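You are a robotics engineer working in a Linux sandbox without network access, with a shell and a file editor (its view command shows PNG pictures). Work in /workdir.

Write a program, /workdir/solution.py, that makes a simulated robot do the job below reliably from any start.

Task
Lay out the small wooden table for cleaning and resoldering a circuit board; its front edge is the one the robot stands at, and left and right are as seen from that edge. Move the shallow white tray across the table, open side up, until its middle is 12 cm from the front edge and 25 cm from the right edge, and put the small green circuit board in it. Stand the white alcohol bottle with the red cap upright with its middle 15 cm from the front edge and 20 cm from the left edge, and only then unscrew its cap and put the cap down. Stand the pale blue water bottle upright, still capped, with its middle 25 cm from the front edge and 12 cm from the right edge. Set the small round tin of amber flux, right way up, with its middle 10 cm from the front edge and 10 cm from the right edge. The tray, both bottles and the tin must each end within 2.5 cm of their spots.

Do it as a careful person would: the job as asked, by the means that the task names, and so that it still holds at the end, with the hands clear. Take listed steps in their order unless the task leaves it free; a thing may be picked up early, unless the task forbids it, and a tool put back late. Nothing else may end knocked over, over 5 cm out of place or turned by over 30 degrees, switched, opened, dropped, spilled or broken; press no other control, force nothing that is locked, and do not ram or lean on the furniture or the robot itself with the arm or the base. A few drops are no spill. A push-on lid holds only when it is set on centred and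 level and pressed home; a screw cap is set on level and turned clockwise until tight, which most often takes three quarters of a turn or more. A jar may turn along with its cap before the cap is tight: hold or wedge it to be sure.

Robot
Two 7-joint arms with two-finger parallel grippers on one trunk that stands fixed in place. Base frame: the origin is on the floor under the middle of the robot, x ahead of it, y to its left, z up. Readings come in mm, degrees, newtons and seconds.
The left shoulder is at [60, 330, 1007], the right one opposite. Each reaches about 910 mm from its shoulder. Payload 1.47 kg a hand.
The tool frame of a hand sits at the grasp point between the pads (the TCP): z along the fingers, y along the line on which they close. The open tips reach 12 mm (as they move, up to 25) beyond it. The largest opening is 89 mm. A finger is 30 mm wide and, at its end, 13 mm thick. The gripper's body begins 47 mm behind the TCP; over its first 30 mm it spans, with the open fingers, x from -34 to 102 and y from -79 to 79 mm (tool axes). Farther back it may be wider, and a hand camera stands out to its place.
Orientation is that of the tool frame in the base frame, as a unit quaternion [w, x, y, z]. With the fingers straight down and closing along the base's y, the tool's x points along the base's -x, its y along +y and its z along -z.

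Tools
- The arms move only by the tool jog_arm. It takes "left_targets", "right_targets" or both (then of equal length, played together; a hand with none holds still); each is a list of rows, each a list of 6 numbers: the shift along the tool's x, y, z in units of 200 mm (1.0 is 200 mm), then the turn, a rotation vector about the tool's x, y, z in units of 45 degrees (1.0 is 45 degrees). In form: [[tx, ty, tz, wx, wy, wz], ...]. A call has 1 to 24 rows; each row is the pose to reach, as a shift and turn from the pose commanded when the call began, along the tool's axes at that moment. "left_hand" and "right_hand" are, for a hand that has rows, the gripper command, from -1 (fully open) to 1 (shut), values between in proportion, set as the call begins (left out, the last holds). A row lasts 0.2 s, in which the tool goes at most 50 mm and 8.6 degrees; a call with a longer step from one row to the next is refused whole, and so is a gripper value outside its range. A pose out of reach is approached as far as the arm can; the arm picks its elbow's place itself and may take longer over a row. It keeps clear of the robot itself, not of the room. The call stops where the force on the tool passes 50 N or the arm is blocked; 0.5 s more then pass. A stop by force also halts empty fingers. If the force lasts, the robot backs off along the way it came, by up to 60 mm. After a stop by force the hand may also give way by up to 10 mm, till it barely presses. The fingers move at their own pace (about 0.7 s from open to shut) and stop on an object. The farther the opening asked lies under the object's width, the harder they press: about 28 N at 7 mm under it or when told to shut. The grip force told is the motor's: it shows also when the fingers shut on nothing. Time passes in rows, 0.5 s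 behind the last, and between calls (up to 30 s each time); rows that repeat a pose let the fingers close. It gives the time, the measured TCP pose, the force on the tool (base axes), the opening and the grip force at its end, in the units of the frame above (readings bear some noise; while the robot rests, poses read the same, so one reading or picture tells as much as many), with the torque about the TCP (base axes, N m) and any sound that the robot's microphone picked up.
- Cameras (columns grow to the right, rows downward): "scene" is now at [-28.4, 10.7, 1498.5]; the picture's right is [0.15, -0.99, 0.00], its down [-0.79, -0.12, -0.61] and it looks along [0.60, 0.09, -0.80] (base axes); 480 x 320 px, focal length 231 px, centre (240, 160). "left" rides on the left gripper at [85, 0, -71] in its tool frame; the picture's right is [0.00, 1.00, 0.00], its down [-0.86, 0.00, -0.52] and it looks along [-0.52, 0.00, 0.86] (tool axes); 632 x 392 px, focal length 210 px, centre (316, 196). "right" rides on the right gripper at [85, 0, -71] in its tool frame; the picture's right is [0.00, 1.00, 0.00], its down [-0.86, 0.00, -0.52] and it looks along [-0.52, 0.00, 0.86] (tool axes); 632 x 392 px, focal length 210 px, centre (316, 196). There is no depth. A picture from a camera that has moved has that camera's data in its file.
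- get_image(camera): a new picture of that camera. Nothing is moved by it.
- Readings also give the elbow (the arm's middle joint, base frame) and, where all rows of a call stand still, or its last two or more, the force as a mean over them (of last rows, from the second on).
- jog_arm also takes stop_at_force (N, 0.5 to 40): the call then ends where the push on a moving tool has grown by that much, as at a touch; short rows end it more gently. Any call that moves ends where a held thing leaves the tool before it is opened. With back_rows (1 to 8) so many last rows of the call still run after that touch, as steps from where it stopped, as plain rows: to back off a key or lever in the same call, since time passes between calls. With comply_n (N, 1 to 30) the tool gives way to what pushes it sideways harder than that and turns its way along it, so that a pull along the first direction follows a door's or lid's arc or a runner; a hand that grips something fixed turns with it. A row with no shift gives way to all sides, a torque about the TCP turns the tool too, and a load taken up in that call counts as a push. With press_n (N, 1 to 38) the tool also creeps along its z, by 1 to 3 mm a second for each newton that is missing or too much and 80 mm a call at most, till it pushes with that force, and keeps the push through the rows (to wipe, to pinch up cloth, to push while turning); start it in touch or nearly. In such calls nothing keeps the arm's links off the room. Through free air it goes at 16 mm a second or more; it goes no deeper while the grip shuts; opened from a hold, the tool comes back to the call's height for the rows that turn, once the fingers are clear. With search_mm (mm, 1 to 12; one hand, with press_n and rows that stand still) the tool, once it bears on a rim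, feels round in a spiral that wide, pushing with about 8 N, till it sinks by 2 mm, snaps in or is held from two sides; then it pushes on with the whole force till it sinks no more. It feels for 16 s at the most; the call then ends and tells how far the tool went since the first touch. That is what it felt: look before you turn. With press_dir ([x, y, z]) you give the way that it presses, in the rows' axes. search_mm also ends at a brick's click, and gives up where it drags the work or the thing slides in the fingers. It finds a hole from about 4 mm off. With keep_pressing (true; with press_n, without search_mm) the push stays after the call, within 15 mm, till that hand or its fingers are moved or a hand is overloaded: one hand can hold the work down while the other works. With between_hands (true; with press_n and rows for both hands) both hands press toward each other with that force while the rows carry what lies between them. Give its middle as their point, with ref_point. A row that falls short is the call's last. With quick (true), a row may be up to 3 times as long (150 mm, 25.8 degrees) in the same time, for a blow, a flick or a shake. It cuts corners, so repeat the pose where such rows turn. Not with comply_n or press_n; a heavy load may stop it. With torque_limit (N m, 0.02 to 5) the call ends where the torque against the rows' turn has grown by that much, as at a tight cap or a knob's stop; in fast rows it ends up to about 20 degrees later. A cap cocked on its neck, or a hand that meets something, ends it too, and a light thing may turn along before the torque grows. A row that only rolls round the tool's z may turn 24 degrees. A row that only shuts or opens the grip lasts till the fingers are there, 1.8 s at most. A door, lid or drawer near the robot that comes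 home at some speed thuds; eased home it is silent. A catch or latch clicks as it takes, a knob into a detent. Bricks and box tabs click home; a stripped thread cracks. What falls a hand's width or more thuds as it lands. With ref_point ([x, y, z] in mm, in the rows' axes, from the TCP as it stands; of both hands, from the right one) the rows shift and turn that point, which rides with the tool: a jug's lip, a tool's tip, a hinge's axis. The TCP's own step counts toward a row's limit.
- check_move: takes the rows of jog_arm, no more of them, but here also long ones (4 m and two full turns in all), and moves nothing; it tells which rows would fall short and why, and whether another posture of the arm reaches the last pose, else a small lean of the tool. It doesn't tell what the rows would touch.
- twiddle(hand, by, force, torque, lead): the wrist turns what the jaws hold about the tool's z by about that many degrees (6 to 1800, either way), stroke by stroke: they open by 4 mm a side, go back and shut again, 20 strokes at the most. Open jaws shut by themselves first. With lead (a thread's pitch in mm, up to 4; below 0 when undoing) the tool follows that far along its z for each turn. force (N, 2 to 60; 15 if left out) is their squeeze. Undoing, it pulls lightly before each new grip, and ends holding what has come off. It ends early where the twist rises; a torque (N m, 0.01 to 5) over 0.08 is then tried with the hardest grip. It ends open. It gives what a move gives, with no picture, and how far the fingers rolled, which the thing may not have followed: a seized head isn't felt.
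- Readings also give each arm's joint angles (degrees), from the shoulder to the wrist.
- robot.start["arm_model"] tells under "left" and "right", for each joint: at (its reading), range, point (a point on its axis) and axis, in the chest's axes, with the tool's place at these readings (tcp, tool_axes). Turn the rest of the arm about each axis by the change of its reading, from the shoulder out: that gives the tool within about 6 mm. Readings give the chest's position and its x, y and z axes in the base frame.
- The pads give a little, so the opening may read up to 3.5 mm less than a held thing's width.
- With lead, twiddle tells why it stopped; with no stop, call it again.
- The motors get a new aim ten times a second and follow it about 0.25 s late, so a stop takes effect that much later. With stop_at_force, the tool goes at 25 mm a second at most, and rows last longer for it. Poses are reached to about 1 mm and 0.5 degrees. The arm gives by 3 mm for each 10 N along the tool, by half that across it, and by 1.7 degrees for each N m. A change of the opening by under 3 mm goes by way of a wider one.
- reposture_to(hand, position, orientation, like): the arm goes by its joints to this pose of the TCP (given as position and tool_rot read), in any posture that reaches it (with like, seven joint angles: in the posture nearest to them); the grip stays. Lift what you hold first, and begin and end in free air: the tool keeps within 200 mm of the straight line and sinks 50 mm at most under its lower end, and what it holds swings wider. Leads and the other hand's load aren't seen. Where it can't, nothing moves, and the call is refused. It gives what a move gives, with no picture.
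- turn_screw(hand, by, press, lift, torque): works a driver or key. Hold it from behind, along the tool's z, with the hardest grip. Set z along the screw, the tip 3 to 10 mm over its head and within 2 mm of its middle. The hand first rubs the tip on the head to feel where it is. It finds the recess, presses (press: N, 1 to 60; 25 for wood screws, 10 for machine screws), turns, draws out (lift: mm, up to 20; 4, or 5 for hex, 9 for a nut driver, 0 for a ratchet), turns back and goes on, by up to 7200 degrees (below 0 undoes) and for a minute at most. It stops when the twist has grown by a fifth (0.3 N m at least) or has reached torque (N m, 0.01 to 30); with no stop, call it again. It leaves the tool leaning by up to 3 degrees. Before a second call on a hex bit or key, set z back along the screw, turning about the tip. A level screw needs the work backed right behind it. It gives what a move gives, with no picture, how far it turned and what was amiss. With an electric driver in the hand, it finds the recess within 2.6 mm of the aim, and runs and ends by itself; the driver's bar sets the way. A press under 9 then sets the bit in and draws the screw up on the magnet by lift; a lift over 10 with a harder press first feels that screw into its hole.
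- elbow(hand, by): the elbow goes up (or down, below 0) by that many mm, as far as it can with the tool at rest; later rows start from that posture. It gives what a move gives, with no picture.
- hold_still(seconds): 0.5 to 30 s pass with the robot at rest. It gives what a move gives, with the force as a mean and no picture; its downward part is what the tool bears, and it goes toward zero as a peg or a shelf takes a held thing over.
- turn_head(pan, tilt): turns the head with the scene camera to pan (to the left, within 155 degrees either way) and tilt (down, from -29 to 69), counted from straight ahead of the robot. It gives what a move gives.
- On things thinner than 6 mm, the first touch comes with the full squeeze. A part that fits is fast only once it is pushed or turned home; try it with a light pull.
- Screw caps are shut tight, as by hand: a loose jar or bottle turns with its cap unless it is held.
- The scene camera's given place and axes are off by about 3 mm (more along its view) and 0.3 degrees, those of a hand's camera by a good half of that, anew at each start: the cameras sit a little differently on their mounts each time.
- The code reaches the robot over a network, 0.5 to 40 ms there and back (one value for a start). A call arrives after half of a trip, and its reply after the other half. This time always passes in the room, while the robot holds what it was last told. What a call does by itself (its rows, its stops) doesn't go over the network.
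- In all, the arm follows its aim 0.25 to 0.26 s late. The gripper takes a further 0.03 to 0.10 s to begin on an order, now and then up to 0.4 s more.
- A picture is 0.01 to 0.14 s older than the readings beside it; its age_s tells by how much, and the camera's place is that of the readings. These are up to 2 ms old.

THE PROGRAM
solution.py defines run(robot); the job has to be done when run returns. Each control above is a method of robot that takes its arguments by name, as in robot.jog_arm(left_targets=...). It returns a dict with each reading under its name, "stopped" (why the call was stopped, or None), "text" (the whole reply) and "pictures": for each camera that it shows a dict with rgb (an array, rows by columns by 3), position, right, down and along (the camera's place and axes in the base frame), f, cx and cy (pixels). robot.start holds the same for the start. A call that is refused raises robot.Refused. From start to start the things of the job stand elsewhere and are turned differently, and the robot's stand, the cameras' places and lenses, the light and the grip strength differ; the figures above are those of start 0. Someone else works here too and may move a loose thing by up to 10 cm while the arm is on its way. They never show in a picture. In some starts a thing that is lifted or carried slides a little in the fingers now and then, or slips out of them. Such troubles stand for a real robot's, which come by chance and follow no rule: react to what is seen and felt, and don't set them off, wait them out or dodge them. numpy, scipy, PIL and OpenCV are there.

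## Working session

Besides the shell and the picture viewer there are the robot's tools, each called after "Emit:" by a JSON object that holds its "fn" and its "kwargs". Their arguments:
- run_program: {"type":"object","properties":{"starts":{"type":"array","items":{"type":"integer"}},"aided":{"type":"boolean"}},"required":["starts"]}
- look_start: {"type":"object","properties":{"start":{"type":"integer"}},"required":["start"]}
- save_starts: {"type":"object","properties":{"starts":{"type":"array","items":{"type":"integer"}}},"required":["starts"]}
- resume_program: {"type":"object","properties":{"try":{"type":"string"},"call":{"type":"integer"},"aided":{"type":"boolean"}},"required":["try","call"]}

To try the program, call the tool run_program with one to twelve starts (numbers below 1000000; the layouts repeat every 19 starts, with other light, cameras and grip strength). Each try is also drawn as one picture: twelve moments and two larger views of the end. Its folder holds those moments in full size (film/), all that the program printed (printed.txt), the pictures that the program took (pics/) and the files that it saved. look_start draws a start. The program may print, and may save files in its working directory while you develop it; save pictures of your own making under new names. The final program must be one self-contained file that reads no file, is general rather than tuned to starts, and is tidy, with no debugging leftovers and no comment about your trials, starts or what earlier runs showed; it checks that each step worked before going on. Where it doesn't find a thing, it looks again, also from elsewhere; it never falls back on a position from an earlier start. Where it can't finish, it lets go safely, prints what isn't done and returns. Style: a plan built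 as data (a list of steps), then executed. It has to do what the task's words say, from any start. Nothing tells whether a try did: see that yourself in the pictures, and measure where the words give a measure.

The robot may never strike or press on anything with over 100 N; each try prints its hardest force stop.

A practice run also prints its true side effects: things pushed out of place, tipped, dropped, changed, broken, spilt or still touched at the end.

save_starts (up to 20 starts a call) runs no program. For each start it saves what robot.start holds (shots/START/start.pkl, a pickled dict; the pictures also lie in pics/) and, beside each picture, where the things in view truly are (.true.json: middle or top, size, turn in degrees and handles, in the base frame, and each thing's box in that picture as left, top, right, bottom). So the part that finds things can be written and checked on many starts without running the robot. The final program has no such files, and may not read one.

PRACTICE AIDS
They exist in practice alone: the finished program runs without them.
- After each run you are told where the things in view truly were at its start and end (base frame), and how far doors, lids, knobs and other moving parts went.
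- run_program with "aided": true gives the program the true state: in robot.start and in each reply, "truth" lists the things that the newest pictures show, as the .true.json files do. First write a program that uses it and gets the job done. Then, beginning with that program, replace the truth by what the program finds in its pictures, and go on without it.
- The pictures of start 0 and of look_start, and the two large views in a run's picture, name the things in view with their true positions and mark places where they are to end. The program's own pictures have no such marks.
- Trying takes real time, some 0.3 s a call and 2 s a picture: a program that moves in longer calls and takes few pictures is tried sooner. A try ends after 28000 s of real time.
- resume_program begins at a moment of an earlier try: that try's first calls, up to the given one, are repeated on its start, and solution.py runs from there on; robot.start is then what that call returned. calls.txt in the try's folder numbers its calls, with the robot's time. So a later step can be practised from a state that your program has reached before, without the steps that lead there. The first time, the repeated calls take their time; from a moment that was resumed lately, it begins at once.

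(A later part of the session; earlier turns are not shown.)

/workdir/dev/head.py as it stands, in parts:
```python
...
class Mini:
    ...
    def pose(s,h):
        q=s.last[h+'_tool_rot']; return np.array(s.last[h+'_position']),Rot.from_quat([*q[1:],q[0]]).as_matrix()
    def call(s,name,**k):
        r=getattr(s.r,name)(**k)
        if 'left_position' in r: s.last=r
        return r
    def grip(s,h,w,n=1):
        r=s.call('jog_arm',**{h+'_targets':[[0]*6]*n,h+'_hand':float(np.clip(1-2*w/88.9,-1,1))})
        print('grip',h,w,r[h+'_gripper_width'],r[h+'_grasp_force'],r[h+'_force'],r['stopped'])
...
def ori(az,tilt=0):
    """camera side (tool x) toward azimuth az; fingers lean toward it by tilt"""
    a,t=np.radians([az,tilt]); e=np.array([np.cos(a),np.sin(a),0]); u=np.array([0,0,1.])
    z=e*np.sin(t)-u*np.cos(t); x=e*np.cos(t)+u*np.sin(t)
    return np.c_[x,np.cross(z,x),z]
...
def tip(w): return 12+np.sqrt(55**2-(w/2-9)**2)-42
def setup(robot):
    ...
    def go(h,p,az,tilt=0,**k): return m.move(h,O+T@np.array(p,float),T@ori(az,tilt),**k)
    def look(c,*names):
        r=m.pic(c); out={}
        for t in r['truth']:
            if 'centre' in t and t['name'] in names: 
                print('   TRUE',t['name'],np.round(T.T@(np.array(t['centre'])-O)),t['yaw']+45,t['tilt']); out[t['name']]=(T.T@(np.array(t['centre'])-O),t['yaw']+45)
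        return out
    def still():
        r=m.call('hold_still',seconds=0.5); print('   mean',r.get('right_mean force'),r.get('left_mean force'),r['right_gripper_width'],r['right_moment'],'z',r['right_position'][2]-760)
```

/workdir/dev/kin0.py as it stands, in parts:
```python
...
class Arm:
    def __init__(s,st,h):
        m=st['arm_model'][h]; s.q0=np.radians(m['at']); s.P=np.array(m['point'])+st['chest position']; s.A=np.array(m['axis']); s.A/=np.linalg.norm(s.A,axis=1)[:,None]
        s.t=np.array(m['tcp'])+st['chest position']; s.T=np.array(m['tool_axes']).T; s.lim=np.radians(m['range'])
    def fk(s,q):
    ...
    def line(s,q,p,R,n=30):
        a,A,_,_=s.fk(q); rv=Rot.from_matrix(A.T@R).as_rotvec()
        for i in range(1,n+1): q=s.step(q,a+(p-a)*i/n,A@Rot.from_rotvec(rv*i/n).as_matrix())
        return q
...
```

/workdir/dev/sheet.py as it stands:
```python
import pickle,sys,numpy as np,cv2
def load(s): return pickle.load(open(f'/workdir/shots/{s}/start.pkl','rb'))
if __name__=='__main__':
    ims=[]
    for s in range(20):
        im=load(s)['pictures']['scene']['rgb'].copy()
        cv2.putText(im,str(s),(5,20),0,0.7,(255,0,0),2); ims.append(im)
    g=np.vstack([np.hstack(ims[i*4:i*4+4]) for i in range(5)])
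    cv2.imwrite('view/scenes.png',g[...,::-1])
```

```bash
cd /workdir; cat runs/010_start0/printed.txt | cut -c1-260 | head -24; ls runs/010_start0/pics
```

```text
[33.8, 17.4, 9.2, 91.3, -2.7, 71.5, -151.6] 34.9
move right [ 480.   44. 1018.] err [ 0.7 -1.   1.2] 0.0 J [33.6, 17.0, 9.4, 86.8, -2.7, 76.4, -151.8] F [-0.3, 1.2, 0.5] w 34.9 None
move right [ 481.   43. 1020.] err [-0.3  0.6 -0.7] 0.2 J [37.0, 16.9, 5.5, 86.9, -1.5, 76.2, -107.6] F [-1.3, 0.7, -0.1] w 34.9 None
move right [ 480.   43. 1019.] err [-0.3 -0.1 -0.8] 0.1 J [40.3, 16.8, 1.5, 87.2, -0.3, 76.0, -63.4] F [0.0, 0.8, -0.4] w 34.9 None
move right [ 480.   43. 1018.] err [0.2 0.1 1. ] 0.2 J [43.6, 16.7, -2.5, 87.1, 1.0, 76.0, -19.1] F [0.5, -0.2, 0.1] w 34.9 None
move right [644.  36. 980.] err [-1.3  0.2 -0.1] 0.4 J [38.9, 62.2, -35.4, 22.2, 31.3, 98.8, 11.2] F [0.0, 0.3, 0.2] w 34.9 None
move right [644.  36. 810.] err [-0.5  0.6 -1.2] 0.4 J [50.4, 60.8, -35.5, 58.0, 32.3, 70.1, 3.9] F [0.1, 0.4, 0.7] w 34.9 None
move right [644.  36. 770.] err [-0.4 -0.8 14.8] 0.3 J [50.1, 62.2, -34.4, 59.4, 32.7, 67.3, 3.3] F [0.5, 1.5, 0.9] w 34.9 stopped in row 2 (right hand): the force on the tool changed
   mean [-0.17, 0.43, 0.38] [0.1, -0.01, -0.15] 34.9 [0.03, -0.02, 0.01] z 24.799999999999955
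grip right 55 54.5 0.0 [-0.1, -0.2, 0.5] None
move right [644.  36. 860.] err [-1.  -1.1  0.5] 0.3 J [49.4, 56.4, -34.9, 56.5, 30.0, 74.6, 4.6] F [0.2, -0.6, 0.0] w 54.5 None
   TRUE alcohol bottle [200. 150.  86.] 0.0 0
   TRUE lid [320. 259.   8.] 183.0 0
   TRUE lid [491. 337. 167.] 108.0 0
grip left 89 88.9 0.2 [0.0, 0.5, -0.4] None
move left [473. 142. 844.] err [ 0.4 -0.7  0.7] 0.2 J [110.4, -59.0, -116.1, 135.6, 52.0, 43.1, -146.9] F [0.2, -0.8, -0.1] w 88.9 None
   TRUE alcohol bottle [200. 150.  86.] 0.0 0
move left [ 473.  142. 1044.] err [0.2 0.2 0.6] 0.2 J [84.1, -40.3, -80.5, 138.8, 60.5, 53.0, -124.5] F [0.4, -0.1, 0.2] w 88.9 None
   TRUE alcohol bottle [200. 150.  86.] 0.0 0
move left [ 464.  241. 1112.] err [ 1.2 -1.1 -1.4] 0.4 J [48.8, -13.8, -31.1, 105.3, -7.1, 86.8, -66.0] F [-0.5, 0.3, -0.2] w 88.9 None
   TRUE alcohol bottle [200. 150.  86.] 0.0 0
move left [ 330.  430. 1130.] err [-0.5  1.6 -1.7] 0.6 J [16.7, -40.0, -22.9, 121.2, -14.2, 95.9, 11.9] F [0.5, 0.2, -0.5] w 88.9 None
move right [ 644.   36. 1020.] err [ -0.9   0.6 -48.2] 0.2 J [37.8, 63.0, -31.4, 21.2, 28.0, 98.6, 11.8] F [-0.2, 0.3, 0.3] w 54.4 None
move right [ 481.   43. 1060.] err [ 0.7 -1.7  0.6] 0.3 J [68.1, 19.8, -34.1, 79.6, 10.9, 83.8, -10.8] F [-0.5, -0.4, -0.1] w 55.0 None
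100_left.json
100_left.png
114_right.json
114_right.png
118_left.json
118_left.png
120_left.json
120_left.png
123_left.json
123_left.png
125_scene.json
125_scene.png
128_right.json
128_right.png
130_right.json
130_right.png
133_right.json
133_right.png
140_right.json
140_right.png
142_right.json
142_right.png
148_right.json
148_right.png
149_scene.json
149_scene.png
```

View /workdir/runs/010_start0/film.png

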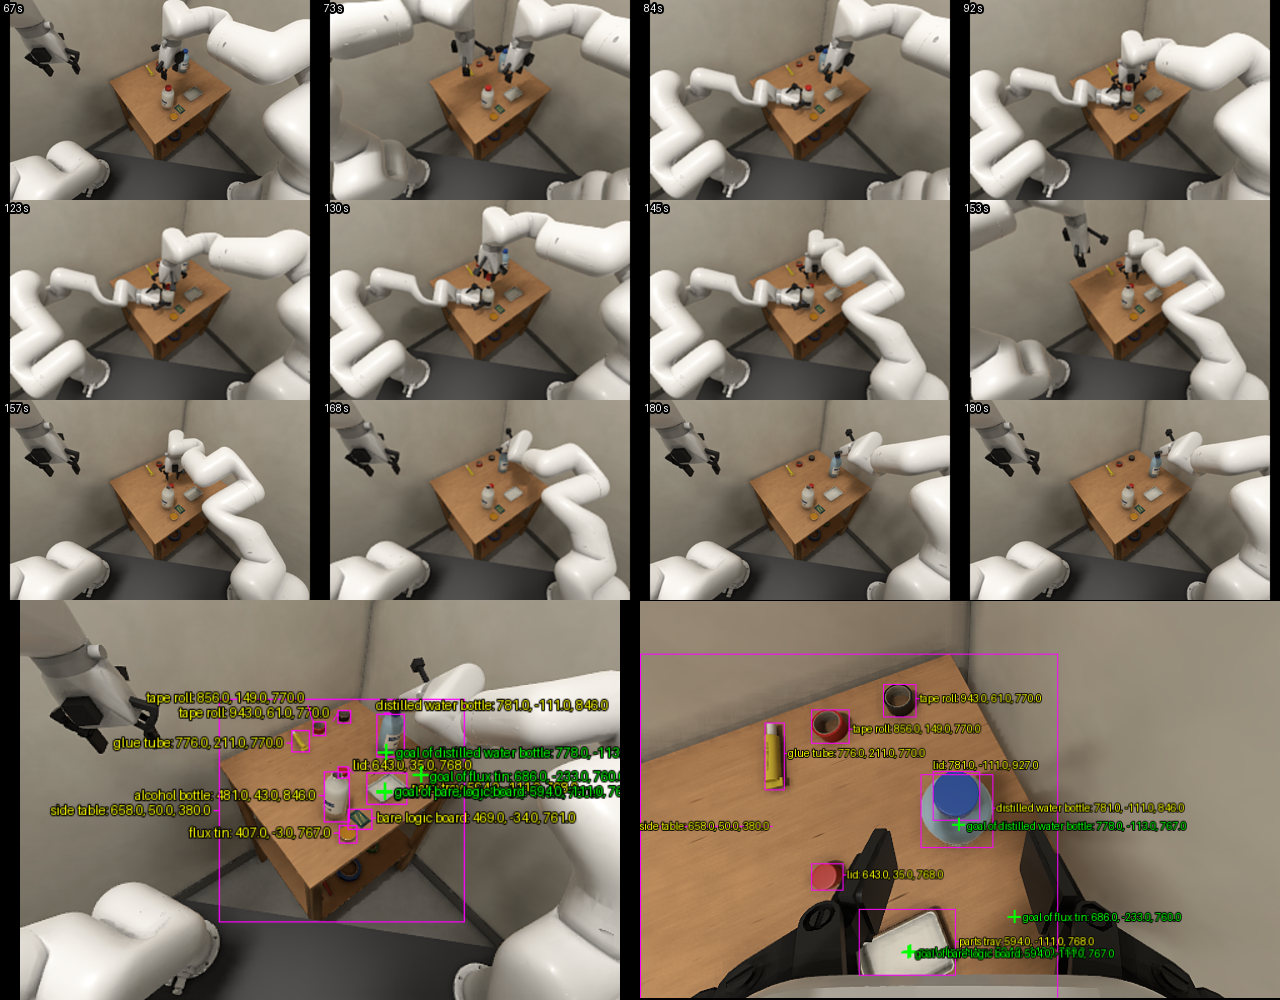

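```bash
cd /workdir; python3 - <<'EOF'
import json,numpy as np
for s in range(19):
    T={}
    for c in ['scene','left','right']:
        for t in json.load(open(f'shots/{s}/pics/000_{c}.true.json'))['things']:
            if 'centre' in t: T[t['name']+str(t['centre'])]=t
    tb=[t for t in T.values() if t['name']=='side table'][0]; c=np.array(tb['centre'][:2]); a=np.radians(tb['yaw'])
    ex=np.array([np.cos(a),np.sin(a)]); ey=np.array([-ex[1],ex[0]])
    o=[]
    for t in T.values():
        if t['name'] in('side table','parts tray','bare logic board','alcohol bottle','distilled water bottle','flux tin','lid'): continue
        p=np.array(t['centre'][:2])-c
        o.append('%s(%.0f,%.0f,z%.0f) %s y%.0f'%(t['name'],p@ex+320,p@ey+280,t['centre'][2]-760,[int(x) for x in t['size']],t['yaw']-tb['yaw']))
    print(s,'; '.join(o))
EOF
cp dev/head.py solution.py; cat >> solution.py <<'EOF'
def run(robot):
    setup(robot); R='right'; L='left'; A='alcohol bottle'; B='bare logic board'; TR='parts tray'; TN='flux tin'
    t0=time.time()
    def corner(p,az,tilt,w,h):
        Z=ori(az,tilt); return np.array([p[0],p[1],h])-Z@[-14*np.sign(tilt),0,tip(w)]
    m.call('hold_still',seconds=0.5)
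    go(R,[400,100,300],70,20); r=m.call('elbow',hand=R,by=300); print(r['text'][:300]); print(r['right_joint angles'],r['right_elbow'])
    go(R,[260,60,300],90,15)
    p,yaw=look(R,B)[B]; az=(yaw+90-90+90)%180-90+90; az=(yaw+90)%180
    if az<20: az+=180
    print('az',az); tilt=15; m.grip(R,70)
    c=corner(p,az,tilt,70,0); go(R,c+[0,0,280],az,tilt); go(R,c+[0,0,50],az,tilt); p,yaw=look(R,B)[B]; c=corner(p,az,tilt,70,0)
    go(R,c+[0,0,8],az,tilt); look(R,B); go(R,c-[0,0,4],az,tilt,stop_at_force=3)
    q,Q=m.pose(R); d=[float(x) for x in Q.T@[0,0,-1]]
    r=m.call('jog_arm',right_targets=[[0]*6]*3,press_n=4,press_dir=d); print(r['right_position'],r['right_force'])
    r=m.call('jog_arm',right_targets=[[0]*6]*5,press_n=4,press_dir=d,right_hand=1-2*57/88.9); print(r['text'])
    c=corner(p,az,tilt,59,30); go(R,c,az,tilt); go(R,c,az,tilt); look(R,B); still()
    t=look(R,TR)[TR][0]; g=t-[0,4,0]
    t1=time.time(); r=go(R,corner(g,90,tilt,59,30),90,tilt,stop_at_force=4); print('real',time.time()-t1,r['t']); look(R,B,TR)
    go(R,corner(g,90,tilt,59,-2),90,tilt,stop_at_force=3); still(); look(R,B,TR); m.grip(R,66); go(R,corner(g,90,tilt,66,60),90,tilt); look(R,B,TR)
    go(R,corner(g,90,tilt,66,240),90,tilt); m.grip(R,75)
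    p=look(R,TN)[TN][0]; az,tilt=80,45; c=corner(p,az,tilt,50,2); go(R,c+[0,0,240],az,tilt); go(R,c+[0,0,50],az,tilt); look(R,TN); go(R,c,az,tilt,stop_at_force=3); look(R,TN); m.grip(R,42); still()
    go(R,c+[0,0,28],az,tilt); look(R,TN); go(R,corner([200,40],az,tilt,50,30),az,tilt,step=20); go(R,corner([540,100],60,tilt,50,30),60,tilt,step=20); look(R,TN)
    go(R,corner([540,100],60,tilt,50,-3),60,tilt,stop_at_force=3); still(); m.grip(R,70); go(R,corner([540,100],60,tilt,50,80),60,tilt); look(R,TN)
    go(R,[400,100,330],80,30); look(R,TN)
    q,Q=m.pose(R); j=list(m.last['right_joint angles']); j[2]+=30; j[0]-=25
    t1=time.time(); r=m.call('reposture_to',hand=R,position=[float(x) for x in q],orientation=m.last['right_tool_rot'],like=j); print(j,r['text'],time.time()-t1)
    r=m.call('elbow',hand=R,by=300); print(r['text'])
    print('real total',time.time()-t0)
EOF
```

```text
0 
1 
2 
3 
4 
5 
6 
7 
8 
9 
10 
11 
12 
13 
14 
15 
16 
17 
18 
```

Emit:
{"fn": "resume_program", "kwargs": {"try": "010_start0", "call": 149, "aided": true}}

```text
refused: call: 1 to 125 in that try
```

```bash
cd /workdir; tail -3 runs/010_start0/calls.txt; cat shots/5/pics/000_right.true.json | head -c 2500
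```

```text
123 179.6 s jog_arm
124 179.6 s get_image
125 179.7 s get_image
{"time_s": 0.0, "things": [{"name": "parts tray", "centre": [520.0, 11.0, 768.0], "size": [110.0, 75.0, 16.0], "yaw": -45.0, "tilt": 0, "foot_top_z": [760.0, 776.0], "box": [355, 163, 411, 212]}, {"name": "side table", "top": [629.0, -177.0, 760.0], "size": [320.0, 180.0], "yaw": -45.0}, {"name": "bare logic board", "centre": [482.0, -80.0, 761.0], "size": [60.0, 42.0, 3.0], "yaw": -158.0, "tilt": 0, "foot_top_z": [760.0, 763.0], "box": [332, 157, 357, 186]}, {"name": "alcohol bottle", "centre": [562.0, 229.0, 846.0], "size": [70.0, 68.0, 172.0], "yaw": -161.0, "tilt": 0, "foot_top_z": [760.0, 932.0], "box": [452, 190, 528, 252]}, {"name": "side table", "centre": [658.0, 50.0, 380.0], "size": [640.0, 560.0, 760.0], "yaw": -45.0, "tilt": 0, "foot_top_z": [0.0, 760.0], "box": [235, 38, 548, 317]}, {"name": "distilled water bottle", "centre": [749.0, 70.0, 846.0], "size": [70.0, 68.0, 172.0], "yaw": -44.0, "tilt": 0, "foot_top_z": [760.0, 932.0], "box": [378, 247, 404, 307]}, {"name": "flux tin", "centre": [425.0, 196.0, 767.0], "size": [50.0, 50.0, 14.0], "yaw": 49.0, "tilt": 0, "foot_top_z": [760.0, 774.0], "box": [462, 136, 492, 161]}, {"name": "lid", "centre": [562.0, 229.0, 927.0], "size": [35.0, 35.0, 16.0], "yaw": -161.0, "tilt": 0, "foot_top_z": [919.0, 935.0], "box": [509, 241, 537, 261]}, {"name": "lid", "centre": [749.0, 70.0, 927.0], "size": [35.0, 35.0, 16.0], "yaw": -44.0, "tilt": 0, "foot_top_z": [919.0, 935.0]}]}
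```

Emit:
{"fn": "resume_program", "kwargs": {"try": "010_start0", "call": 125, "aided": true}}

```text
start 0: the program ran to its end; ended at 239 s after 51 calls; force stops 0; side effects: none; picture: runs/011_start0/film.png
truly, at the start (base frame, mm): parts tray middle [551.0, 25.0, 768.0], turned -45.0 degrees; side table top [629.0, -177.0, 760.0], turned -45.0 degrees; bare logic board middle [466.0, -37.0, 761.0], turned -132.0 degrees; alcohol bottle middle [424.0, 212.0, 846.0], turned -45.0 degrees; side table middle [658.0, 50.0, 380.0], turned -45.0 degrees; distilled water bottle middle [819.0, -31.0, 846.0], turned 63.0 degrees; flux tin middle [407.0, -3.0, 767.0], turned 176.0 degrees; lid middle [424.0, 212.0, 927.0], turned -45.0 degrees
truly, at the end (base frame, mm): parts tray middle [595.0, -111.0, 768.0], turned -45.0 degrees; side table top [629.0, -177.0, 760.0], turned -45.0 degrees; bare logic board middle [592.0, -113.0, 765.0], turned 135.0 degrees; alcohol bottle middle [481.0, 52.0, 846.0], turned -46.0 degrees; side table middle [658.0, 50.0, 380.0], turned -45.0 degrees; distilled water bottle middle [779.0, -110.0, 846.0], turned 64.0 degrees; flux tin middle [685.0, -231.0, 767.0], turned 155.0 degrees; lid middle [779.0, -110.0, 927.0], turned 64.0 degrees; lid middle [642.0, 36.0, 768.0], turned 138.0 degrees
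e right [ 680. -234.  816.] err [-1.  -1.5  1.4] 0.3 J [-19.1, 36.2, 23.8, 102.9, -147.1, -0.1, 127.0] F [1.1, -0.5, -0.5] w 49.1 None
   TRUE flux tin [539.  96.  36.] 201.0 0
move right [ 680. -234.  783.] err [1.2 2.4 5.7] 0.2 J [-20.9, 40.8, 26.6, 102.2, -150.4, 3.2, 128.0] F [-0.1, 0.5, 0.6] w 49.1 stopped in row 2 (right hand): the force on the tool changed
   mean [-0.43, 0.06, 0.2] [-0.1, 0.03, 0.03] 49.1 [-0.02, -0.02, 0.02] z 28.600000000000023
grip right 70 70.0 0.0 [0.8, 0.6, -0.4] None
move right [ 680. -234.  866.] err [-0.8 -0.3 -0.3] 0.2 J [-13.4, 30.0, 16.0, 102.3, -139.2, -7.2, 123.6] F [1.1, 0.4, -0.3] w 70.0 None
   TRUE flux tin [538. 100.   7.] 200.0 0
move right [ 587. -134. 1090.] err [-3.5 -1.1 -2.1] 0.6 J [30.6, 24.5, -24.5, 66.6, -156.0, -63.9, 150.2] F [-0.1, 0.2, -0.1] w 70.0 None
   TRUE flux tin [538. 100.   7.] 200.0 0
[5.600000000000001, 24.5, 5.5, 66.6, -156.0, -63.9, 150.2] t: 238.2
left_position: [329.8, 431.9, 1129.4]
left_tool_rot: [0.003, 0.992, 0.13, 0.002]
left_force: [-0.1, 1.0, 0.4]
left_moment: [-0.01, 0.03, -0.02]
left_gripper_width: 88.9
left_grasp_force: 0.1
left_joint angles: [16.0, -39.5, -22.6, 120.9, -13.9, 96.0, 11.6]
left_elbow: [-80.6, 389.5, 1263.2]
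right_position: [583.5, -135.0, 1088.1]
right_tool_rot: [-0.074, 0.921, 0.289, 0.249]
right_force: [0.4, 0.4, 0.3]
right_moment: [0.02, -0.02, -0.04]
right_gripper_width: 70.0
right_grasp_force: 0.2
right_joint angles: [18.3, 23.4, -4.1, 65.9, -167.5, -62.5, 157.1]
right_elbow: [217.6, -282.8, 1252.5]
chest position: [-0.0, -0.1, 1007.2]
chest axes: [[1.0, 0.0, 0.0], [0.0, 1.0, 0.0], [0.0, 0.0, 1.0]]
head pan, tilt: [8.3, 52.7] 1.769360065460205
t: 239.0
left_position: [329.8, 431.8, 1129.4]
left_tool_rot: [0.003, 0.992, 0.13, 0.001]
left_force: [-0.6, -0.4, 0.4]
left_moment: [0.0, -0.03, 0.02]
left_gripper_width: 88.9
left_grasp_force: 0.1
left_joint angles: [16.0, -39.5, -22.6, 120.8, -13.9, 96.0, 11.6]
left_elbow: [-80.6, 389.5, 1263.2]
right_position: [583.6, -135.3, 1087.8]
right_tool_rot: [-0.074, 0.921, 0.289, 0.249]
right_force: [-0.4, 0.9, -0.3]
right_moment: [0.02, 0.01, 0.01]
right_gripper_width: 70.0
right_grasp_force: 0.0
right_joint angles: [18.4, 23.5, -4.3, 65.8, -167.4, -62.5, 157.0]
right_elbow: [217.4, -283.7, 1256.7]
right hand out of reach, approached as far as the arm can: row 1
chest position: [-0.0, -0.1, 1007.2]
chest axes: [[1.0, 0.0, 0.0], [0.0, 1.0, 0.0], [0.0, 0.0, 1.0]]
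head pan, tilt: [8.3, 52.7]
real total 133.82481265068054
```

```bash
cd /workdir; grep -v -E "^(left|right|chest|head)[_ ]" runs/011_start0/printed.txt | cut -c1-240 | head -60; cat runs/011_start0/calls.txt | tail -52 | tr '\n' ';'
```

```text
move right [ 587. -134. 1060.] err [-0.7  2.1  0.3] 0.5 J [45.1, 1.2, -25.1, 106.9, 2.4, 52.2, -5.8] F [-0.9, 0.2, 0.1] w 69.6 None
t: 182.1
[45.1, 1.2, -25.1, 106.9, 2.5, 52.3, -5.8] [110.6, -311.4, 1299.1]
move right [ 460.  -63. 1060.] err [-0.1  1.3  0.7] 0.2 J [50.5, -11.5, -16.6, 117.7, -0.2, 58.8, -11.2] F [0.7, 0.8, 0.1] w 69.6 None
   TRUE bare logic board [246.  87.   1.] -86.0 0
az 184.0
grip right 70 69.6 0.1 [-0.2, -0.5, -0.4] None
move right [ 462.  -28. 1061.] err [ 1.1 -1.1 -0.1] 0.4 J [55.9, 9.0, -28.5, 91.7, 18.1, 85.9, -113.9] F [-0.2, 0.0, 0.2] w 69.6 None
move right [462. -28. 831.] err [-3.2 -0.  -1. ] 0.2 J [54.5, 21.2, -24.5, 114.9, 28.8, 54.2, -126.6] F [0.4, -0.9, 0.3] w 69.6 None
   TRUE bare logic board [246.  87.   1.] -86.0 0
move right [462. -28. 789.] err [1.6 0.1 0.3] 0.2 J [52.3, 26.5, -22.1, 114.7, 32.1, 50.0, -129.9] F [0.4, -0.5, -0.3] w 69.6 None
   TRUE bare logic board [246.  87.   1.] -86.0 0
move right [462. -28. 777.] err [-0.  -0.1  4.6] 0.1 J [52.0, 27.1, -21.5, 115.1, 32.7, 48.9, -130.4] F [-0.1, 0.1, 1.6] w 69.6 stopped in row 2 (right hand): the force on the tool changed
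[462.7, -28.0, 781.9] [-1.2, -1.0, 4.5]
t: 195.6
move right [463. -29. 814.] err [-0.4  0.7 -2.4] 0.3 J [52.1, 23.6, -22.1, 114.8, 30.0, 52.1, -128.0] F [0.3, -1.4, -0.3] w 58.8 None
move right [463. -29. 814.] err [-0.2 -0.4 -0.9] 0.4 J [52.1, 23.3, -22.2, 114.8, 29.8, 52.3, -128.0] F [-0.1, -0.2, -0.4] w 58.8 None
   TRUE bare logic board [245.  86.  30.] -86.0 1
   mean [-0.1, 0.12, 0.01] [0.06, 0.04, 0.24] 58.8 [-0.01, 0.01, 0.02] z 53.0
   TRUE parts tray [389. 121.   8.] 0.0 0
move right [ 597. -108.  814.] err [-0.3  1.4  1.5] 0.3 J [57.3, 31.3, -38.2, 112.8, 44.0, 34.6, -54.7] F [-0.5, 0.7, -0.5] w 58.8 None
real 13.809889316558838 205.4
   TRUE parts tray [389. 121.   8.] 0.0 0
   TRUE bare logic board [387. 118.  32.] 180.0 0
move right [ 597. -108.  782.] err [0.3 0.3 6.8] 0.3 J [55.6, 34.6, -36.0, 112.4, 48.4, 32.6, -58.1] F [0.3, -0.1, -0.2] w 58.8 stopped in row 2 (right hand): the force on the tool changed
   mean [0.22, -0.18, 0.32] [-0.17, 0.05, 0.19] 58.8 [0.01, 0.04, 0.0] z 28.700000000000045
   TRUE parts tray [389. 122.   8.] 0.0 0
   TRUE bare logic board [389. 118.   6.] 180.0 0
grip right 66 66.3 0.1 [0.0, -0.3, 0.1] None
move right [ 597. -108.  842.] err [-1.   0.9 -2. ] 0.3 J [59.2, 28.6, -40.8, 112.7, 40.7, 37.0, -52.1] F [-0.4, 0.3, -0.4] w 66.3 None
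   TRUE parts tray [389. 122.   8.] 0.0 0
   TRUE bare logic board [389. 118.   5.] 180.0 0
move right [ 597. -108. 1022.] err [ 1.9 -1.7  3.2] 0.3 J [65.2, 14.4, -50.6, 99.2, 21.4, 59.4, -37.2] F [-0.1, -0.5, -0.1] w 66.3 None
grip right 75 75.4 0.0 [1.1, -1.5, 0.0] None
   TRUE flux tin [180.  65.   7.] 221.0 0
move right [ 402.   -6. 1028.] err [ 1.   1.5 -0.5] 0.2 J [52.7, -24.5, -11.5, 149.1, -40.3, 12.9, 41.3] F [0.7, 0.0, 0.1] w 75.4 None
move right [402.  -6. 838.] err [-2.7 -1.2 -1.2] 0.2 J [24.2, 5.2, 17.1, 139.6, -150.2, 10.7, 153.9] F [0.5, 0.1, -0.4] w 75.4 None
   TRUE flux tin [180.  65.   7.] 221.0 0
move right [402.  -6. 788.] err [1.4 2.  0.7] 0.3 J [23.5, 14.0, 18.8, 138.9, -155.1, 18.8, 157.8] F [-0.3, 0.2, 0.3] w 75.4 None
   TRUE flux tin [180.  65.   7.] 221.0 0
grip right 42 49.1 27.7 [-1.1, 0.5, -0.6] None
   mean [0.08, 0.23, -0.09] [-0.23, 0.25, -0.04] 49.1 [0.02, -0.04, 0.0] z 28.5
move right [402.  -6. 816.] err [ 0.6 -0.8 -0.8] 0.4 J [22.9, 9.1, 18.7, 139.4, -152.9, 14.3, 156.1] F [0.4, -0.3, -0.7] w 49.1 None
   TRUE flux tin [181.  63.  33.] 221.0 0
move right [398. -38. 816.] err [ 0.1 -0.7  0.3] 0.4 J [19.3, 5.2, 20.3, 143.9, -163.0, 14.8, 165.6] F [1.4, -0.2, -0.6] w 49.1 None
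move right [ 680. -234.  816.] err [-1.  -1.5  1.4] 0.3 J [-19.1, 36.2, 23.8, 102.9, -147.1, -0.1, 127.0] F [1.1, -0.5, -0.5] w 49.1 None
   TRUE flux tin [539.  96.  36.] 201.0 0
move right [ 680. -234.  783.] err [1.2 2.4 5.7] 0.2 J [-20.9, 40.8, 26.6, 102.2, -150.4, 3.2, 128.0] F [-0.1, 0.5, 0.6] w 49.1 stopped in row 2 (right hand): the force on the tool changed
   mean [-0.43, 0.06, 0.2] [-0.1, 0.03, 0.03] 49.1 [-0.02, -0.02, 0.02] z 28.600000000000023
grip right 70 70.0 0.0 [0.8, 0.6, -0.4] None
move right [ 680. -234.  866.] err [-0.8 -0.3 -0.3] 0.2 J [-13.4, 30.0, 16.0, 102.3, -139.2, -7.2, 123.6] F [1.1, 0.4, -0.3] w 70.0 None
   TRUE flux tin [538. 100.   7.] 200.0 0
move right [ 587. -134. 1090.] err [-3.5 -1.1 -2.1] 0.6 J [30.6, 24.5, -24.5, 66.6, -156.0, -63.9, 150.2] F [-0.1, 0.2, -0.1] w 70.0 None
   TRUE flux tin [538. 100.   7.] 200.0 0
[5.600000000000001, 24.5, 5.5, 66.6, -156.0, -63.9, 150.2] t: 238.2
t: 239.0
real total 133.82481265068054
125 178.4 s get_image;126 179.5 s hold_still;127 181.3 s jog_arm;128 182.1 s elbow;129 183.8 s jog_arm;130 183.8 s get_image;131 184.6 s jog_arm;132 188.1 s jog_arm;133 190.2 s jog_arm;134 190.2 s get_image;135 191.3 s jog_arm;136 191.3 s get_image;137 192.6 s jog_arm;138 193.7 s jog_arm;139 195.6 s jog_arm;140 196.5 s jog_arm;141 197.4 s jog_arm;142 197.4 s get_image;143 198.4 s hold_still;144 198.5 s get_image;145 205.4 s jog_arm;146 205.4 s get_image;147 207.4 s jog_arm;148 208.4 s hold_still;149 208.4 s get_image;150 209.3 s jog_arm;151 210.4 s jog_arm;152 210.4 s get_image;153 212.4 s jog_arm;154 213.3 s jog_arm;155 213.3 s get_image;156 215.4 s jog_arm;157 217.6 s jog_arm;158 217.6 s get_image;159 220.3 s jog_arm;160 220.3 s get_image;161 221.9 s jog_arm;162 222.9 s hold_still;163 223.8 s jog_arm;164 223.8 s get_image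;165 225.0 s jog_arm;166 229.3 s jog_arm;167 229.3 s get_image;168 231.4 s jog_arm;169 232.4 s hold_still;170 233.3 s jog_arm;171 234.7 s jog_arm;172 234.7 s get_image;173 237.0 s jog_arm;174 237.0 s get_image;175 238.2 s reposture_to;176 239.0 s elbow;
```

View /workdir/runs/011_start0/film.png

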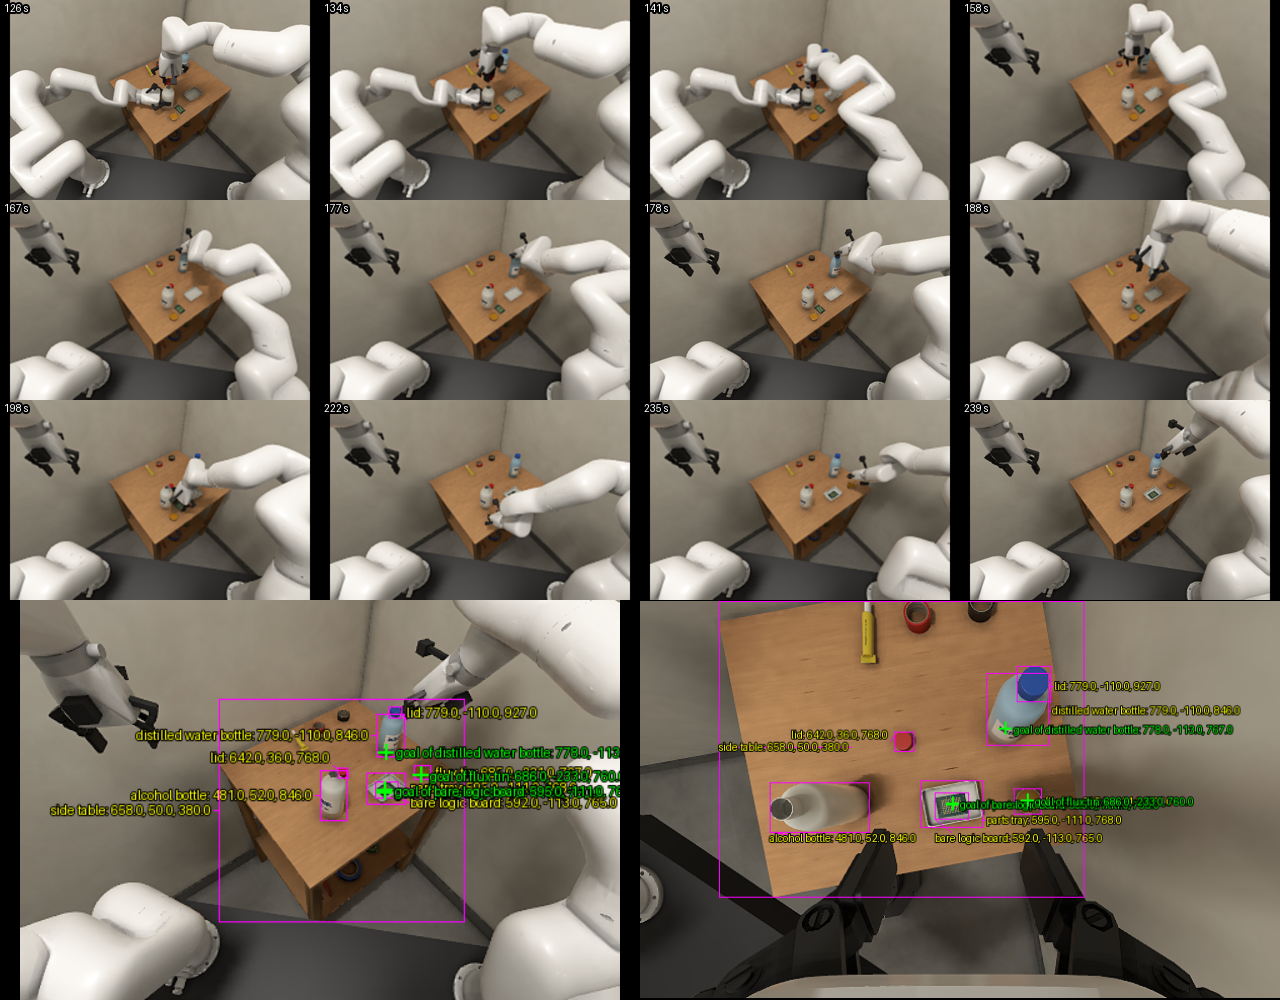

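```bash
mkdir -p /workdir/dev/parts; cd /workdir/dev/parts; cat > p1_geometry.py <<'EOF'
"""Lay out a small table for cleaning and resoldering a circuit board.

All places are in the robot's base frame, in mm and degrees. A hand's pose is the array
(x, y, z, azimuth, lean): the camera side of the hand faces the azimuth, the fingers lean
that way from straight down, and they close along a level line.
"""
from dataclasses import dataclass, replace
from itertools import islice, product

import cv2
import numpy as np
from scipy.spatial.transform import Rotation

SIDES = ("left", "right")
OTHER = {"left": "right", "right": "left"}
UP = np.array([0.0, 0.0, 1.0])
TABLE_SIZE = np.array([640.0, 560.0])
TOP = 760.0
FULL_OPENING = 88.9


# ---------------------------------------------------------------- geometry

def wrap(angle, period=360):
    return (angle + period / 2) % period - period / 2


def heading(angle):
    """The level unit vector, or vectors, at this azimuth."""
    a = np.radians(angle)
    return np.stack([np.cos(a), np.sin(a), np.zeros_like(a)], -1)


def bearing(vector):
    return np.degrees(np.arctan2(vector[1], vector[0]))


def turned(xy, angle):
    c, s = np.cos(np.radians(angle)), np.sin(np.radians(angle))
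    return np.stack([c * xy[..., 0] - s * xy[..., 1], s * xy[..., 0] + c * xy[..., 1]], -1)


def distance(a, b):
    return float(np.hypot(a[0] - b[0], a[1] - b[1]))


def tool_axes(pose):
    """The tool's x, y and z axes as columns, for one pose or many."""
    out, lean = heading(pose[..., 3]), np.radians(pose[..., 4])[..., None]
    x = out * np.cos(lean) + UP * np.sin(lean)
    z = out * np.sin(lean) - UP * np.cos(lean)
    return np.stack([x, np.cross(z, x), z], -1)


def shifted(pose, by):
    return pose + np.pad(by, (0, 5 - len(by)))


def raised(pose, by):
    return shifted(pose, by * UP)


def backed_off(pose, by):
    return shifted(pose, -by * tool_axes(pose)[:, 2])


def subdivide(corners, step=20.0, turn=6.0):
    """Poses in small steps along the line through the corners, without the first one."""
    poses = []
    for a, b in zip(corners, corners[1:]):
        count = max(np.linalg.norm((b - a)[:3]) / step, np.linalg.norm((b - a)[3:]) / turn, 1)
        poses.extend(np.linspace(a, b, int(np.ceil(count)) + 1)[1:])
    return np.array(poses)


def prism(xy, top, half=(0, 0), radius=0, yaw=0):
    """An upright block with rounded corners that reaches down to the floor."""
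    return (xy[0], xy[1], yaw, half[0], half[1], radius, top)


def clearance(balls, prisms):
    """The least gap between the balls (..., n, 4) and the prisms."""
    least = np.full(balls.shape[:-2], 999.0)
    for x, y, yaw, half_x, half_y, radius, top in prisms:
        beyond = np.abs(turned(balls[..., :2] - (x, y), -yaw)) - (half_x, half_y)
        side = np.linalg.norm(np.maximum(beyond, 0), axis=-1) + np.minimum(beyond.max(-1), 0) - radius
        over = balls[..., 2] - top
        gap = np.hypot(np.maximum(side, 0), np.maximum(over, 0)) + np.minimum(np.maximum(side, over), 0)
        least = np.minimum(least, (gap - balls[..., 3]).min(-1))
    return least


def gap_between(balls, others):
    """The least gap between the balls (..., n, 4) and the other balls (m, 4)."""
    a, b = balls[..., :3], others[:, :3]
    squares = (a ** 2).sum(-1)[..., None] + (b ** 2).sum(-1) - 2 * a @ b.T
    return (np.sqrt(np.maximum(squares, 0)) - balls[..., 3:] - others[:, 3]).min((-1, -2))


@dataclass(frozen=True)
class Table:
    """The table top. Its own axes run from the front left corner to the right and to the back."""
    middle: np.ndarray
    yaw: float

    def to_base(self, uv):
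        return self.middle + turned(np.asarray(uv, float) - TABLE_SIZE / 2, self.yaw)

    def inset(self, xy):
        """How far inside the nearest edge a place lies."""
        return (TABLE_SIZE / 2 - np.abs(turned(xy - self.middle, -self.yaw))).min(-1)

    def grid(self, step, inset=0):
        u, v = (np.arange(inset, size - inset + 1, step) for size in TABLE_SIZE)
        return self.to_base(np.stack(np.meshgrid(u, v), -1))

    def block(self, top):
        return prism(self.middle, top, TABLE_SIZE / 2, yaw=self.yaw)

    def walls(self):
        """The walls that stand just behind the table and to its right."""
        width, depth = TABLE_SIZE
        return [prism(self.to_base(uv), 3000, half, yaw=self.yaw)
                for uv, half in (((0, depth + 105), (2000, 100)), ((width + 115, 0), (100, 2000)))]


EOF
cat > p2_arm.py <<'EOF'
# ---------------------------------------------------------------- the robot's body

FINGER_BALLS = 18
ROBOT_TRUNK = [prism((12, 0), 750, (150, 462)), prism((-105, 0), 1600, radius=50),
               prism((60, 330), 1010, radius=70), prism((60, -330), 1010, radius=70)]


def tip_reach(opening):
    """How far the fingertips reach beyond the TCP."""
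    return np.sqrt(55 ** 2 - (opening / 2 - 9) ** 2) - 29.7


def hand_balls(opening):
    """Balls (x, y, z, radius) that fill the hand, in its own frame, the fingers first."""
    tip, half = tip_reach(opening), opening / 2
    balls = [(x, s * (half + 6.5), tip - back, 6.5) for s in (-1, 1) for x in (-9, 0, 9) for back in (6.5, 19, 31)]
    for s in (-1, 1):
        balls += [(0, s * (half + 11), tip - 44, 14), (0, s * (half + 24), tip - 58, 12), (0, s * 72, -62, 17),
                  (3, s * 22, -95, 36), (0, s * 14, -135, 41)]
        balls += [(x, s * y, -62, 16) for x in (-6, 18) for y in (13, 38)]
    balls += [(-44, 0, -105, 25), (91, 0, -84, 23), (62, 0, -104, 12), (0, 0, -175, 46), (0, 0, -220, 42),
              (0, 0, -265, 42)]
    return np.array(balls, float)


def placed(balls, position, axes):
    """Balls of the tool frame in the base frame, for one pose of the tool or many."""
    middles = position[..., None, :] + balls[:, :3] @ np.swapaxes(axes, -1, -2)
    return np.concatenate([middles, np.broadcast_to(balls[:, 3:], middles.shape[:-1] + (1,))], -1)


def hand_at(poses, opening):
    return placed(hand_balls(opening), poses[..., :3], tool_axes(poses))


class Arm:
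    """The kinematics of one arm, to foresee where its links go."""

    def __init__(self, start, side):
        model = start["arm_model"][side]
        chest, chest_axes = np.array(start["chest position"]), np.array(start["chest axes"])
        self.zero, self.range = np.array(model["at"]), np.array(model["range"])
        self.points = chest + np.array(model["point"]) @ chest_axes
        self.axes = np.array(model["axis"]) @ chest_axes
        self.axes /= np.linalg.norm(self.axes, axis=1, keepdims=True)
        self.tcp = chest + np.array(model["tcp"]) @ chest_axes
        self.tool = Rotation.from_matrix((np.array(model["tool_axes"]) @ chest_axes).T).as_matrix()
        self.crosses = np.cross(np.eye(3), self.axes[:, None, :])
        self.shoulder = self.points[1]

    def forward(self, joints):
        """The TCP, the tool's axes, and a point and the axis of each joint."""
        angles = np.radians(joints - self.zero)[:, None, None]
        spins = np.eye(3) + np.sin(angles) * self.crosses + (1 - np.cos(angles)) * (self.crosses @ self.crosses)
        turn, shift, points, axes = np.eye(3), np.zeros(3), np.empty((7, 3)), np.empty((7, 3))
        for i in range(7):
            points[i], axes[i] = turn @ self.points[i] + shift, turn @ self.axes[i]
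            turn = turn @ spins[i]
            shift = points[i] - turn @ self.points[i]
        return turn @ self.tcp + shift, turn @ self.tool, points, axes

    def solve(self, joints, position, axes, rounds):
        """The joints that reach a pose by the least motion, as in the robot's jog, or None."""
        for _ in range(rounds):
            tcp, tool, points, hinges = self.forward(joints)
            error = np.concatenate([(position - tcp) / 1000, cv2.Rodrigues(axes @ tool.T)[0].ravel()])
            if np.abs(error).max() < 5e-4:
                free = np.minimum(joints - self.range[:, 0], self.range[:, 1] - joints).min()
                return joints if free > 12 and 34 < joints[3] < 160 else None
            jacobian = np.hstack([np.cross(hinges, tcp - points) / 1000, hinges])
            step = np.degrees(jacobian @ np.linalg.solve(jacobian.T @ jacobian + 1e-5 * np.eye(6), error))
            joints = joints + step * min(1, 15 / np.abs(step).max())
        return None

    def posture(self, pose, swivel=0):
        """Joints for a pose with the elbow up, or swivelled to one side, or None."""
        axes = tool_axes(pose)
        joints = np.array([0, 10, swivel, 100, 0, 90 - pose[4], 0], float)
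        tcp, tool = self.forward(joints)[:2]
        wrist = pose[:3] - 247 * axes[:, 2]
        swing = bearing(wrist - self.shoulder) - bearing(tcp - 247 * tool[:, 2] - self.shoulder)
        joints[0] = wrap(swing) * np.sign(self.axes[0, 2])
        _, tool, _, hinges = self.forward(joints)
        joints[6] = wrap(bearing(tool[:, 1]) - bearing(axes[:, 1])) * np.sign(hinges[6] @ tool[:, 2])
        return self.solve(joints, pose[:3], axes, 40)

    def follow(self, joints, poses):
        """The joints along a jog through the poses, or None if the arm can't go smoothly."""
        path = [joints]
        for position, axes in zip(poses[:, :3], tool_axes(poses)):
            joints = self.solve(path[-1], position, axes, 6)
            if joints is None or np.abs(joints - path[-1]).max() > 14:
                return None
            path.append(joints)
        return np.array(path[1:])

    def stretch(self, poses):
        """How far the wrist joint is from the shoulder, at the least."""
        along = tool_axes(poses)[..., 2]
        wrist = poses[..., :3] - 247 * along - self.shoulder
        ahead = (wrist * along).sum(-1)
        return np.hypot(ahead, np.linalg.norm(wrist - ahead[..., None] * along, axis=-1) - 76)

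    def balls(self, joints, opening):
        """Balls that fill the hand and the arm, those of the upper arm last."""
        tcp, tool, points, hinges = self.forward(joints)
        wrist, elbow = points[5], points[3]
        fore = hinges[4] * np.sign(hinges[4] @ (elbow - wrist))
        links = [(*(wrist + back * fore + s * hinges[5]), r) for back, r in ((0, 56), (70, 48)) for s in (-25, 25)]
        links += [(*(wrist + back * fore), 56) for back in (130, 190, 250, 310)]
        links += [(*(elbow + s * hinges[3]), 66) for s in (-50, 50)]
        links += [(*(self.shoulder + share * (points[2] - self.shoulder)), 62) for share in (0.8, 0.55)]
        return np.vstack([placed(hand_balls(opening), tcp, tool), links])


EOF
cd /workdir; cat > dev/t_kin.py <<'EOF'
import sys,time; sys.path.insert(0,'/workdir/dev')
exec(open('/workdir/dev/parts/p1_geometry.py').read()+open('/workdir/dev/parts/p2_arm.py').read())
from sheet import load
np.set_printoptions(precision=1,suppress=True,linewidth=150)
st=load(0); r=Arm(st,'right'); l=Arm(st,'left')
print(l.axes[0],r.axes[0],r.shoulder,l.shoulder)
q=np.array([52.7,-24.5,-11.5,149.1,-40.3,12.9,41.3])
a=np.array([402,-6,1028,35,45.]); b=np.array([402,-6,838,35,45.])
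for p in subdivide([a,b],10):
    q2=r.solve(q,p[:3],tool_axes(p),8); print(p,q2); q=q2
print('real [24.2, 5.2, 17.1, 139.6, -150.2, 10.7, 153.9]')
t=time.time()
for arm,n in ((r,'R'),(l,'L')):
  for rad,h,rel,tilt in [(450,30,0,45),(450,30,0,0),(600,30,90,15),(600,30,-140,15),(600,240,0,0),(850,180,0,60),(510,75,-50,85),(510,75,0,85),(330,400,-45,35),(330,400,45,35),(600,380,0,40),(300,30,0,15)]:
    bz=20 if n=='R' else -30
    p=np.r_[arm.shoulder[:2]+rad*heading(bz)[:2],760+h,bz+rel,tilt]
    print(n,rad,h,rel,tilt,'%.0f'%arm.stretch(p),arm.posture(p),arm.posture(p,50),arm.posture(p,-50))
print(time.time()-t)
EOF
python3 dev/t_kin.py
```

```text
[ 0.  0. -1.] [0. 0. 1.] [  60.1 -330.1 1007.2] [  59.9  329.9 1007.2]
[ 402.   -6. 1018.   35.   45.] [ 50.6 -23.7 -10.3 150.2 -42.5  10.9  43.4]
[ 402.   -6. 1008.   35.   45.] [ 48.6 -22.4  -9.1 150.8 -44.6   8.8  45.5]
[402.  -6. 998.  35.  45.] [ 46.1 -21.   -7.4 151.3 -47.1   6.6  48. ]
[402.  -6. 988.  35.  45.] [ 43.  -19.6  -5.3 151.6 -50.2   4.5  51. ]
[402.  -6. 978.  35.  45.] [ 39.1 -18.   -2.3 151.7 -54.1   2.3  54.9]
[402.  -6. 968.  35.  45.] [ 33.8 -16.4   1.8 151.4 -59.4   0.   60.1]
[402.  -6. 958.  35.  45.] [ 26.4 -14.8   7.8 150.5 -66.9  -2.3  67.6]
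[402.  -6. 948.  35.  45.] [ 16.1 -13.1  16.8 148.3 -79.2  -4.5  80. ]
[402.  -6. 938.  35.  45.] [  8.8 -10.9  23.9 144.  -99.1  -5.1 100.4]
[402.  -6. 928.  35.  45.] [  12.6   -8.5   21.4  141.6 -112.2   -3.3  113.5]
[402.  -6. 918.  35.  45.] [  16.4   -6.6   18.8  140.4 -120.5   -1.6  122.1]
[402.  -6. 908.  35.  45.] [  19.1   -4.9   17.2  139.7 -127.1   -0.1  129. ]
[402.  -6. 898.  35.  45.] [  21.    -3.4   16.4  139.2 -132.4    1.4  134.7]
[402.  -6. 888.  35.  45.] [  22.2   -1.9   16.1  139.  -136.8    2.9  139.5]
[402.  -6. 878.  35.  45.] [  22.9   -0.5   16.1  138.9 -140.3    4.4  143.4]
[402.  -6. 868.  35.  45.] [  23.3    1.    16.4  138.9 -143.3    6.   146.6]
[402.  -6. 858.  35.  45.] [  23.5    2.5   16.7  139.  -145.7    7.6  149.2]
[402.  -6. 848.  35.  45.] [  23.6    4.    17.1  139.1 -147.7    9.2  151.3]
[402.  -6. 838.  35.  45.] [  23.6    5.5   17.6  139.2 -149.4   10.9  153.1]
real [24.2, 5.2, 17.1, 139.6, -150.2, 10.7, 153.9]
R 450 30 0 45 242 None [ -9.8  26.8  32.9 159.6  13.4 -49.3 -18.8] [ 49.7  26.8 -32.9 159.6 -13.4 -49.3  18.8]
R 450 30 0 0 375 [ 20.   13.7   0.  132.8  -0.   33.5  -0. ] [-22.5  18.5  41.9 132.1 -21.3  35.8  15.5] [ 62.5  18.5 -41.9 132.1  21.3  35.8 -15.5]
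R 600 30 90 15 528 [  11.5   38.2    4.7   93.9   15.7   50.3 -105. ] [-17.   46.4  40.4  93.8 -17.1  50.5 -84.9] [  39.7   43.   -31.2   91.8   42.7   59.2 -120.1]
R 600 30 -140 15 577 [ 24.8  46.4  -2.3  77.4  -7.9  68.4 146.7] [  1.   51.9  33.7  75.8 -35.4  75.2 161. ] [ 48.9  53.5 -38.6  76.9  21.8  70.8 130.5]
R 600 240 0 0 576 [20.  25.3 -0.  77.9 -0.  76.8 -0. ] [-12.2  32.3  46.1  77.  -23.   80.1  13.2] [ 52.2  32.3 -46.1  77.1  23.   80.1 -13.2]
R 850 180 0 60 598 [20.  55.9  0.  68.6  0.  -4.5 -0. ] [ 13.1  57.1   5.3  64.8 -39.8  -2.   34. ] [ 26.8  57.   -5.2  64.8  39.9  -2.  -34.1]
R 510 75 -50 85 353 None [   0.9   43.8   47.   132.3 -118.   106.9  154.5] [118.4  88.4 -72.2 136.6 -25.5  13.4 129.3]
R 510 75 0 85 281 None None None
R 330 400 -45 35 373 [ 40.7 -43.3   0.6 131.2 -32.   78.4  68.9] [ -7.3 -53.1  27.1 133.2  -0.4  68.5  40.3] [ 83.2 -48.5 -21.1 128.2 -51.2  97.5  86.7]
R 330 400 45 35 373 [ -0.8 -43.3  -0.6 131.2  32.   78.4 -68.9] [-43.3 -48.5  21.1 128.2  51.2  97.5 -86.7] [ 47.2 -53.  -27.1 133.2   0.4  68.5 -40.3]
R 600 380 0 40 470 [ 20.   -3.9   0.  110.4   0.   33.5  -0. ] [-31.6  -6.   49.6 110.2   8.7  33.9  -5.9] [ 71.5  -6.  -49.6 110.2  -8.7  33.9   5.9]
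R 300 30 0 15 163 None None None
L 450 30 0 45 242 None [  0.3  26.8  32.8 159.6  13.4 -49.3 -18.8] [ 59.7  26.8 -32.8 159.6 -13.4 -49.3  18.7]
L 450 30 0 0 375 [ 30.   13.7   0.  132.8  -0.   33.5  -0. ] [-12.5  18.6  41.9 132.1 -21.3  35.8  15.5] [ 72.5  18.5 -41.9 132.1  21.3  35.8 -15.5]
L 600 30 90 15 528 [ 38.4  38.2  -4.7  93.9 -15.7  50.3 105. ] [ 10.3  43.   31.2  91.8 -42.7  59.2 120.1] [ 67.   46.4 -40.4  93.9  17.   50.5  84.9]
L 600 30 -140 15 577 [  25.2   46.4    2.3   77.4    7.9   68.4 -146.7] [   1.1   53.5   38.6   76.9  -21.8   70.8 -130.5] [  49.    51.8  -33.7   75.9   35.4   75.2 -161. ]
L 600 240 0 0 576 [30.  25.3 -0.  77.9 -0.  76.8 -0. ] [ -2.2  32.3  46.1  77.  -23.   80.1  13.2] [ 62.2  32.3 -46.1  77.1  23.   80.1 -13.2]
L 850 180 0 60 598 [30.  55.9  0.  68.6  0.  -4.5 -0. ] [ 23.2  57.    5.2  64.8 -39.8  -2.   34. ] [ 36.9  57.   -5.2  64.8  39.9  -2.  -34. ]
L 510 75 -50 85 353 None [ -68.4   88.4   72.2  136.6   25.5   13.4 -129.2] [  49.1   43.8  -47.   132.3  118.   106.9 -154.5]
L 510 75 0 85 281 None None None
L 330 400 -45 35 373 [  9.3 -43.3  -0.6 131.2  32.   78.4 -68.9] [-33.3 -48.5  21.1 128.2  51.2  97.5 -86.7] [ 57.3 -53.  -27.1 133.2   0.4  68.5 -40.3]
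L 330 400 45 35 373 [ 50.7 -43.3   0.6 131.2 -32.   78.4  68.9] [  2.7 -53.   27.1 133.2  -0.4  68.5  40.3] [ 93.3 -48.5 -21.1 128.2 -51.2  97.5  86.7]
L 600 380 0 40 470 [ 30.   -3.9   0.  110.4   0.   33.5  -0. ] [-21.5  -6.   49.6 110.2   8.7  33.9  -5.9] [ 81.5  -6.  -49.6 110.2  -8.7  33.9   5.9]
L 300 30 0 15 163 None None None
0.3144500255584717
```

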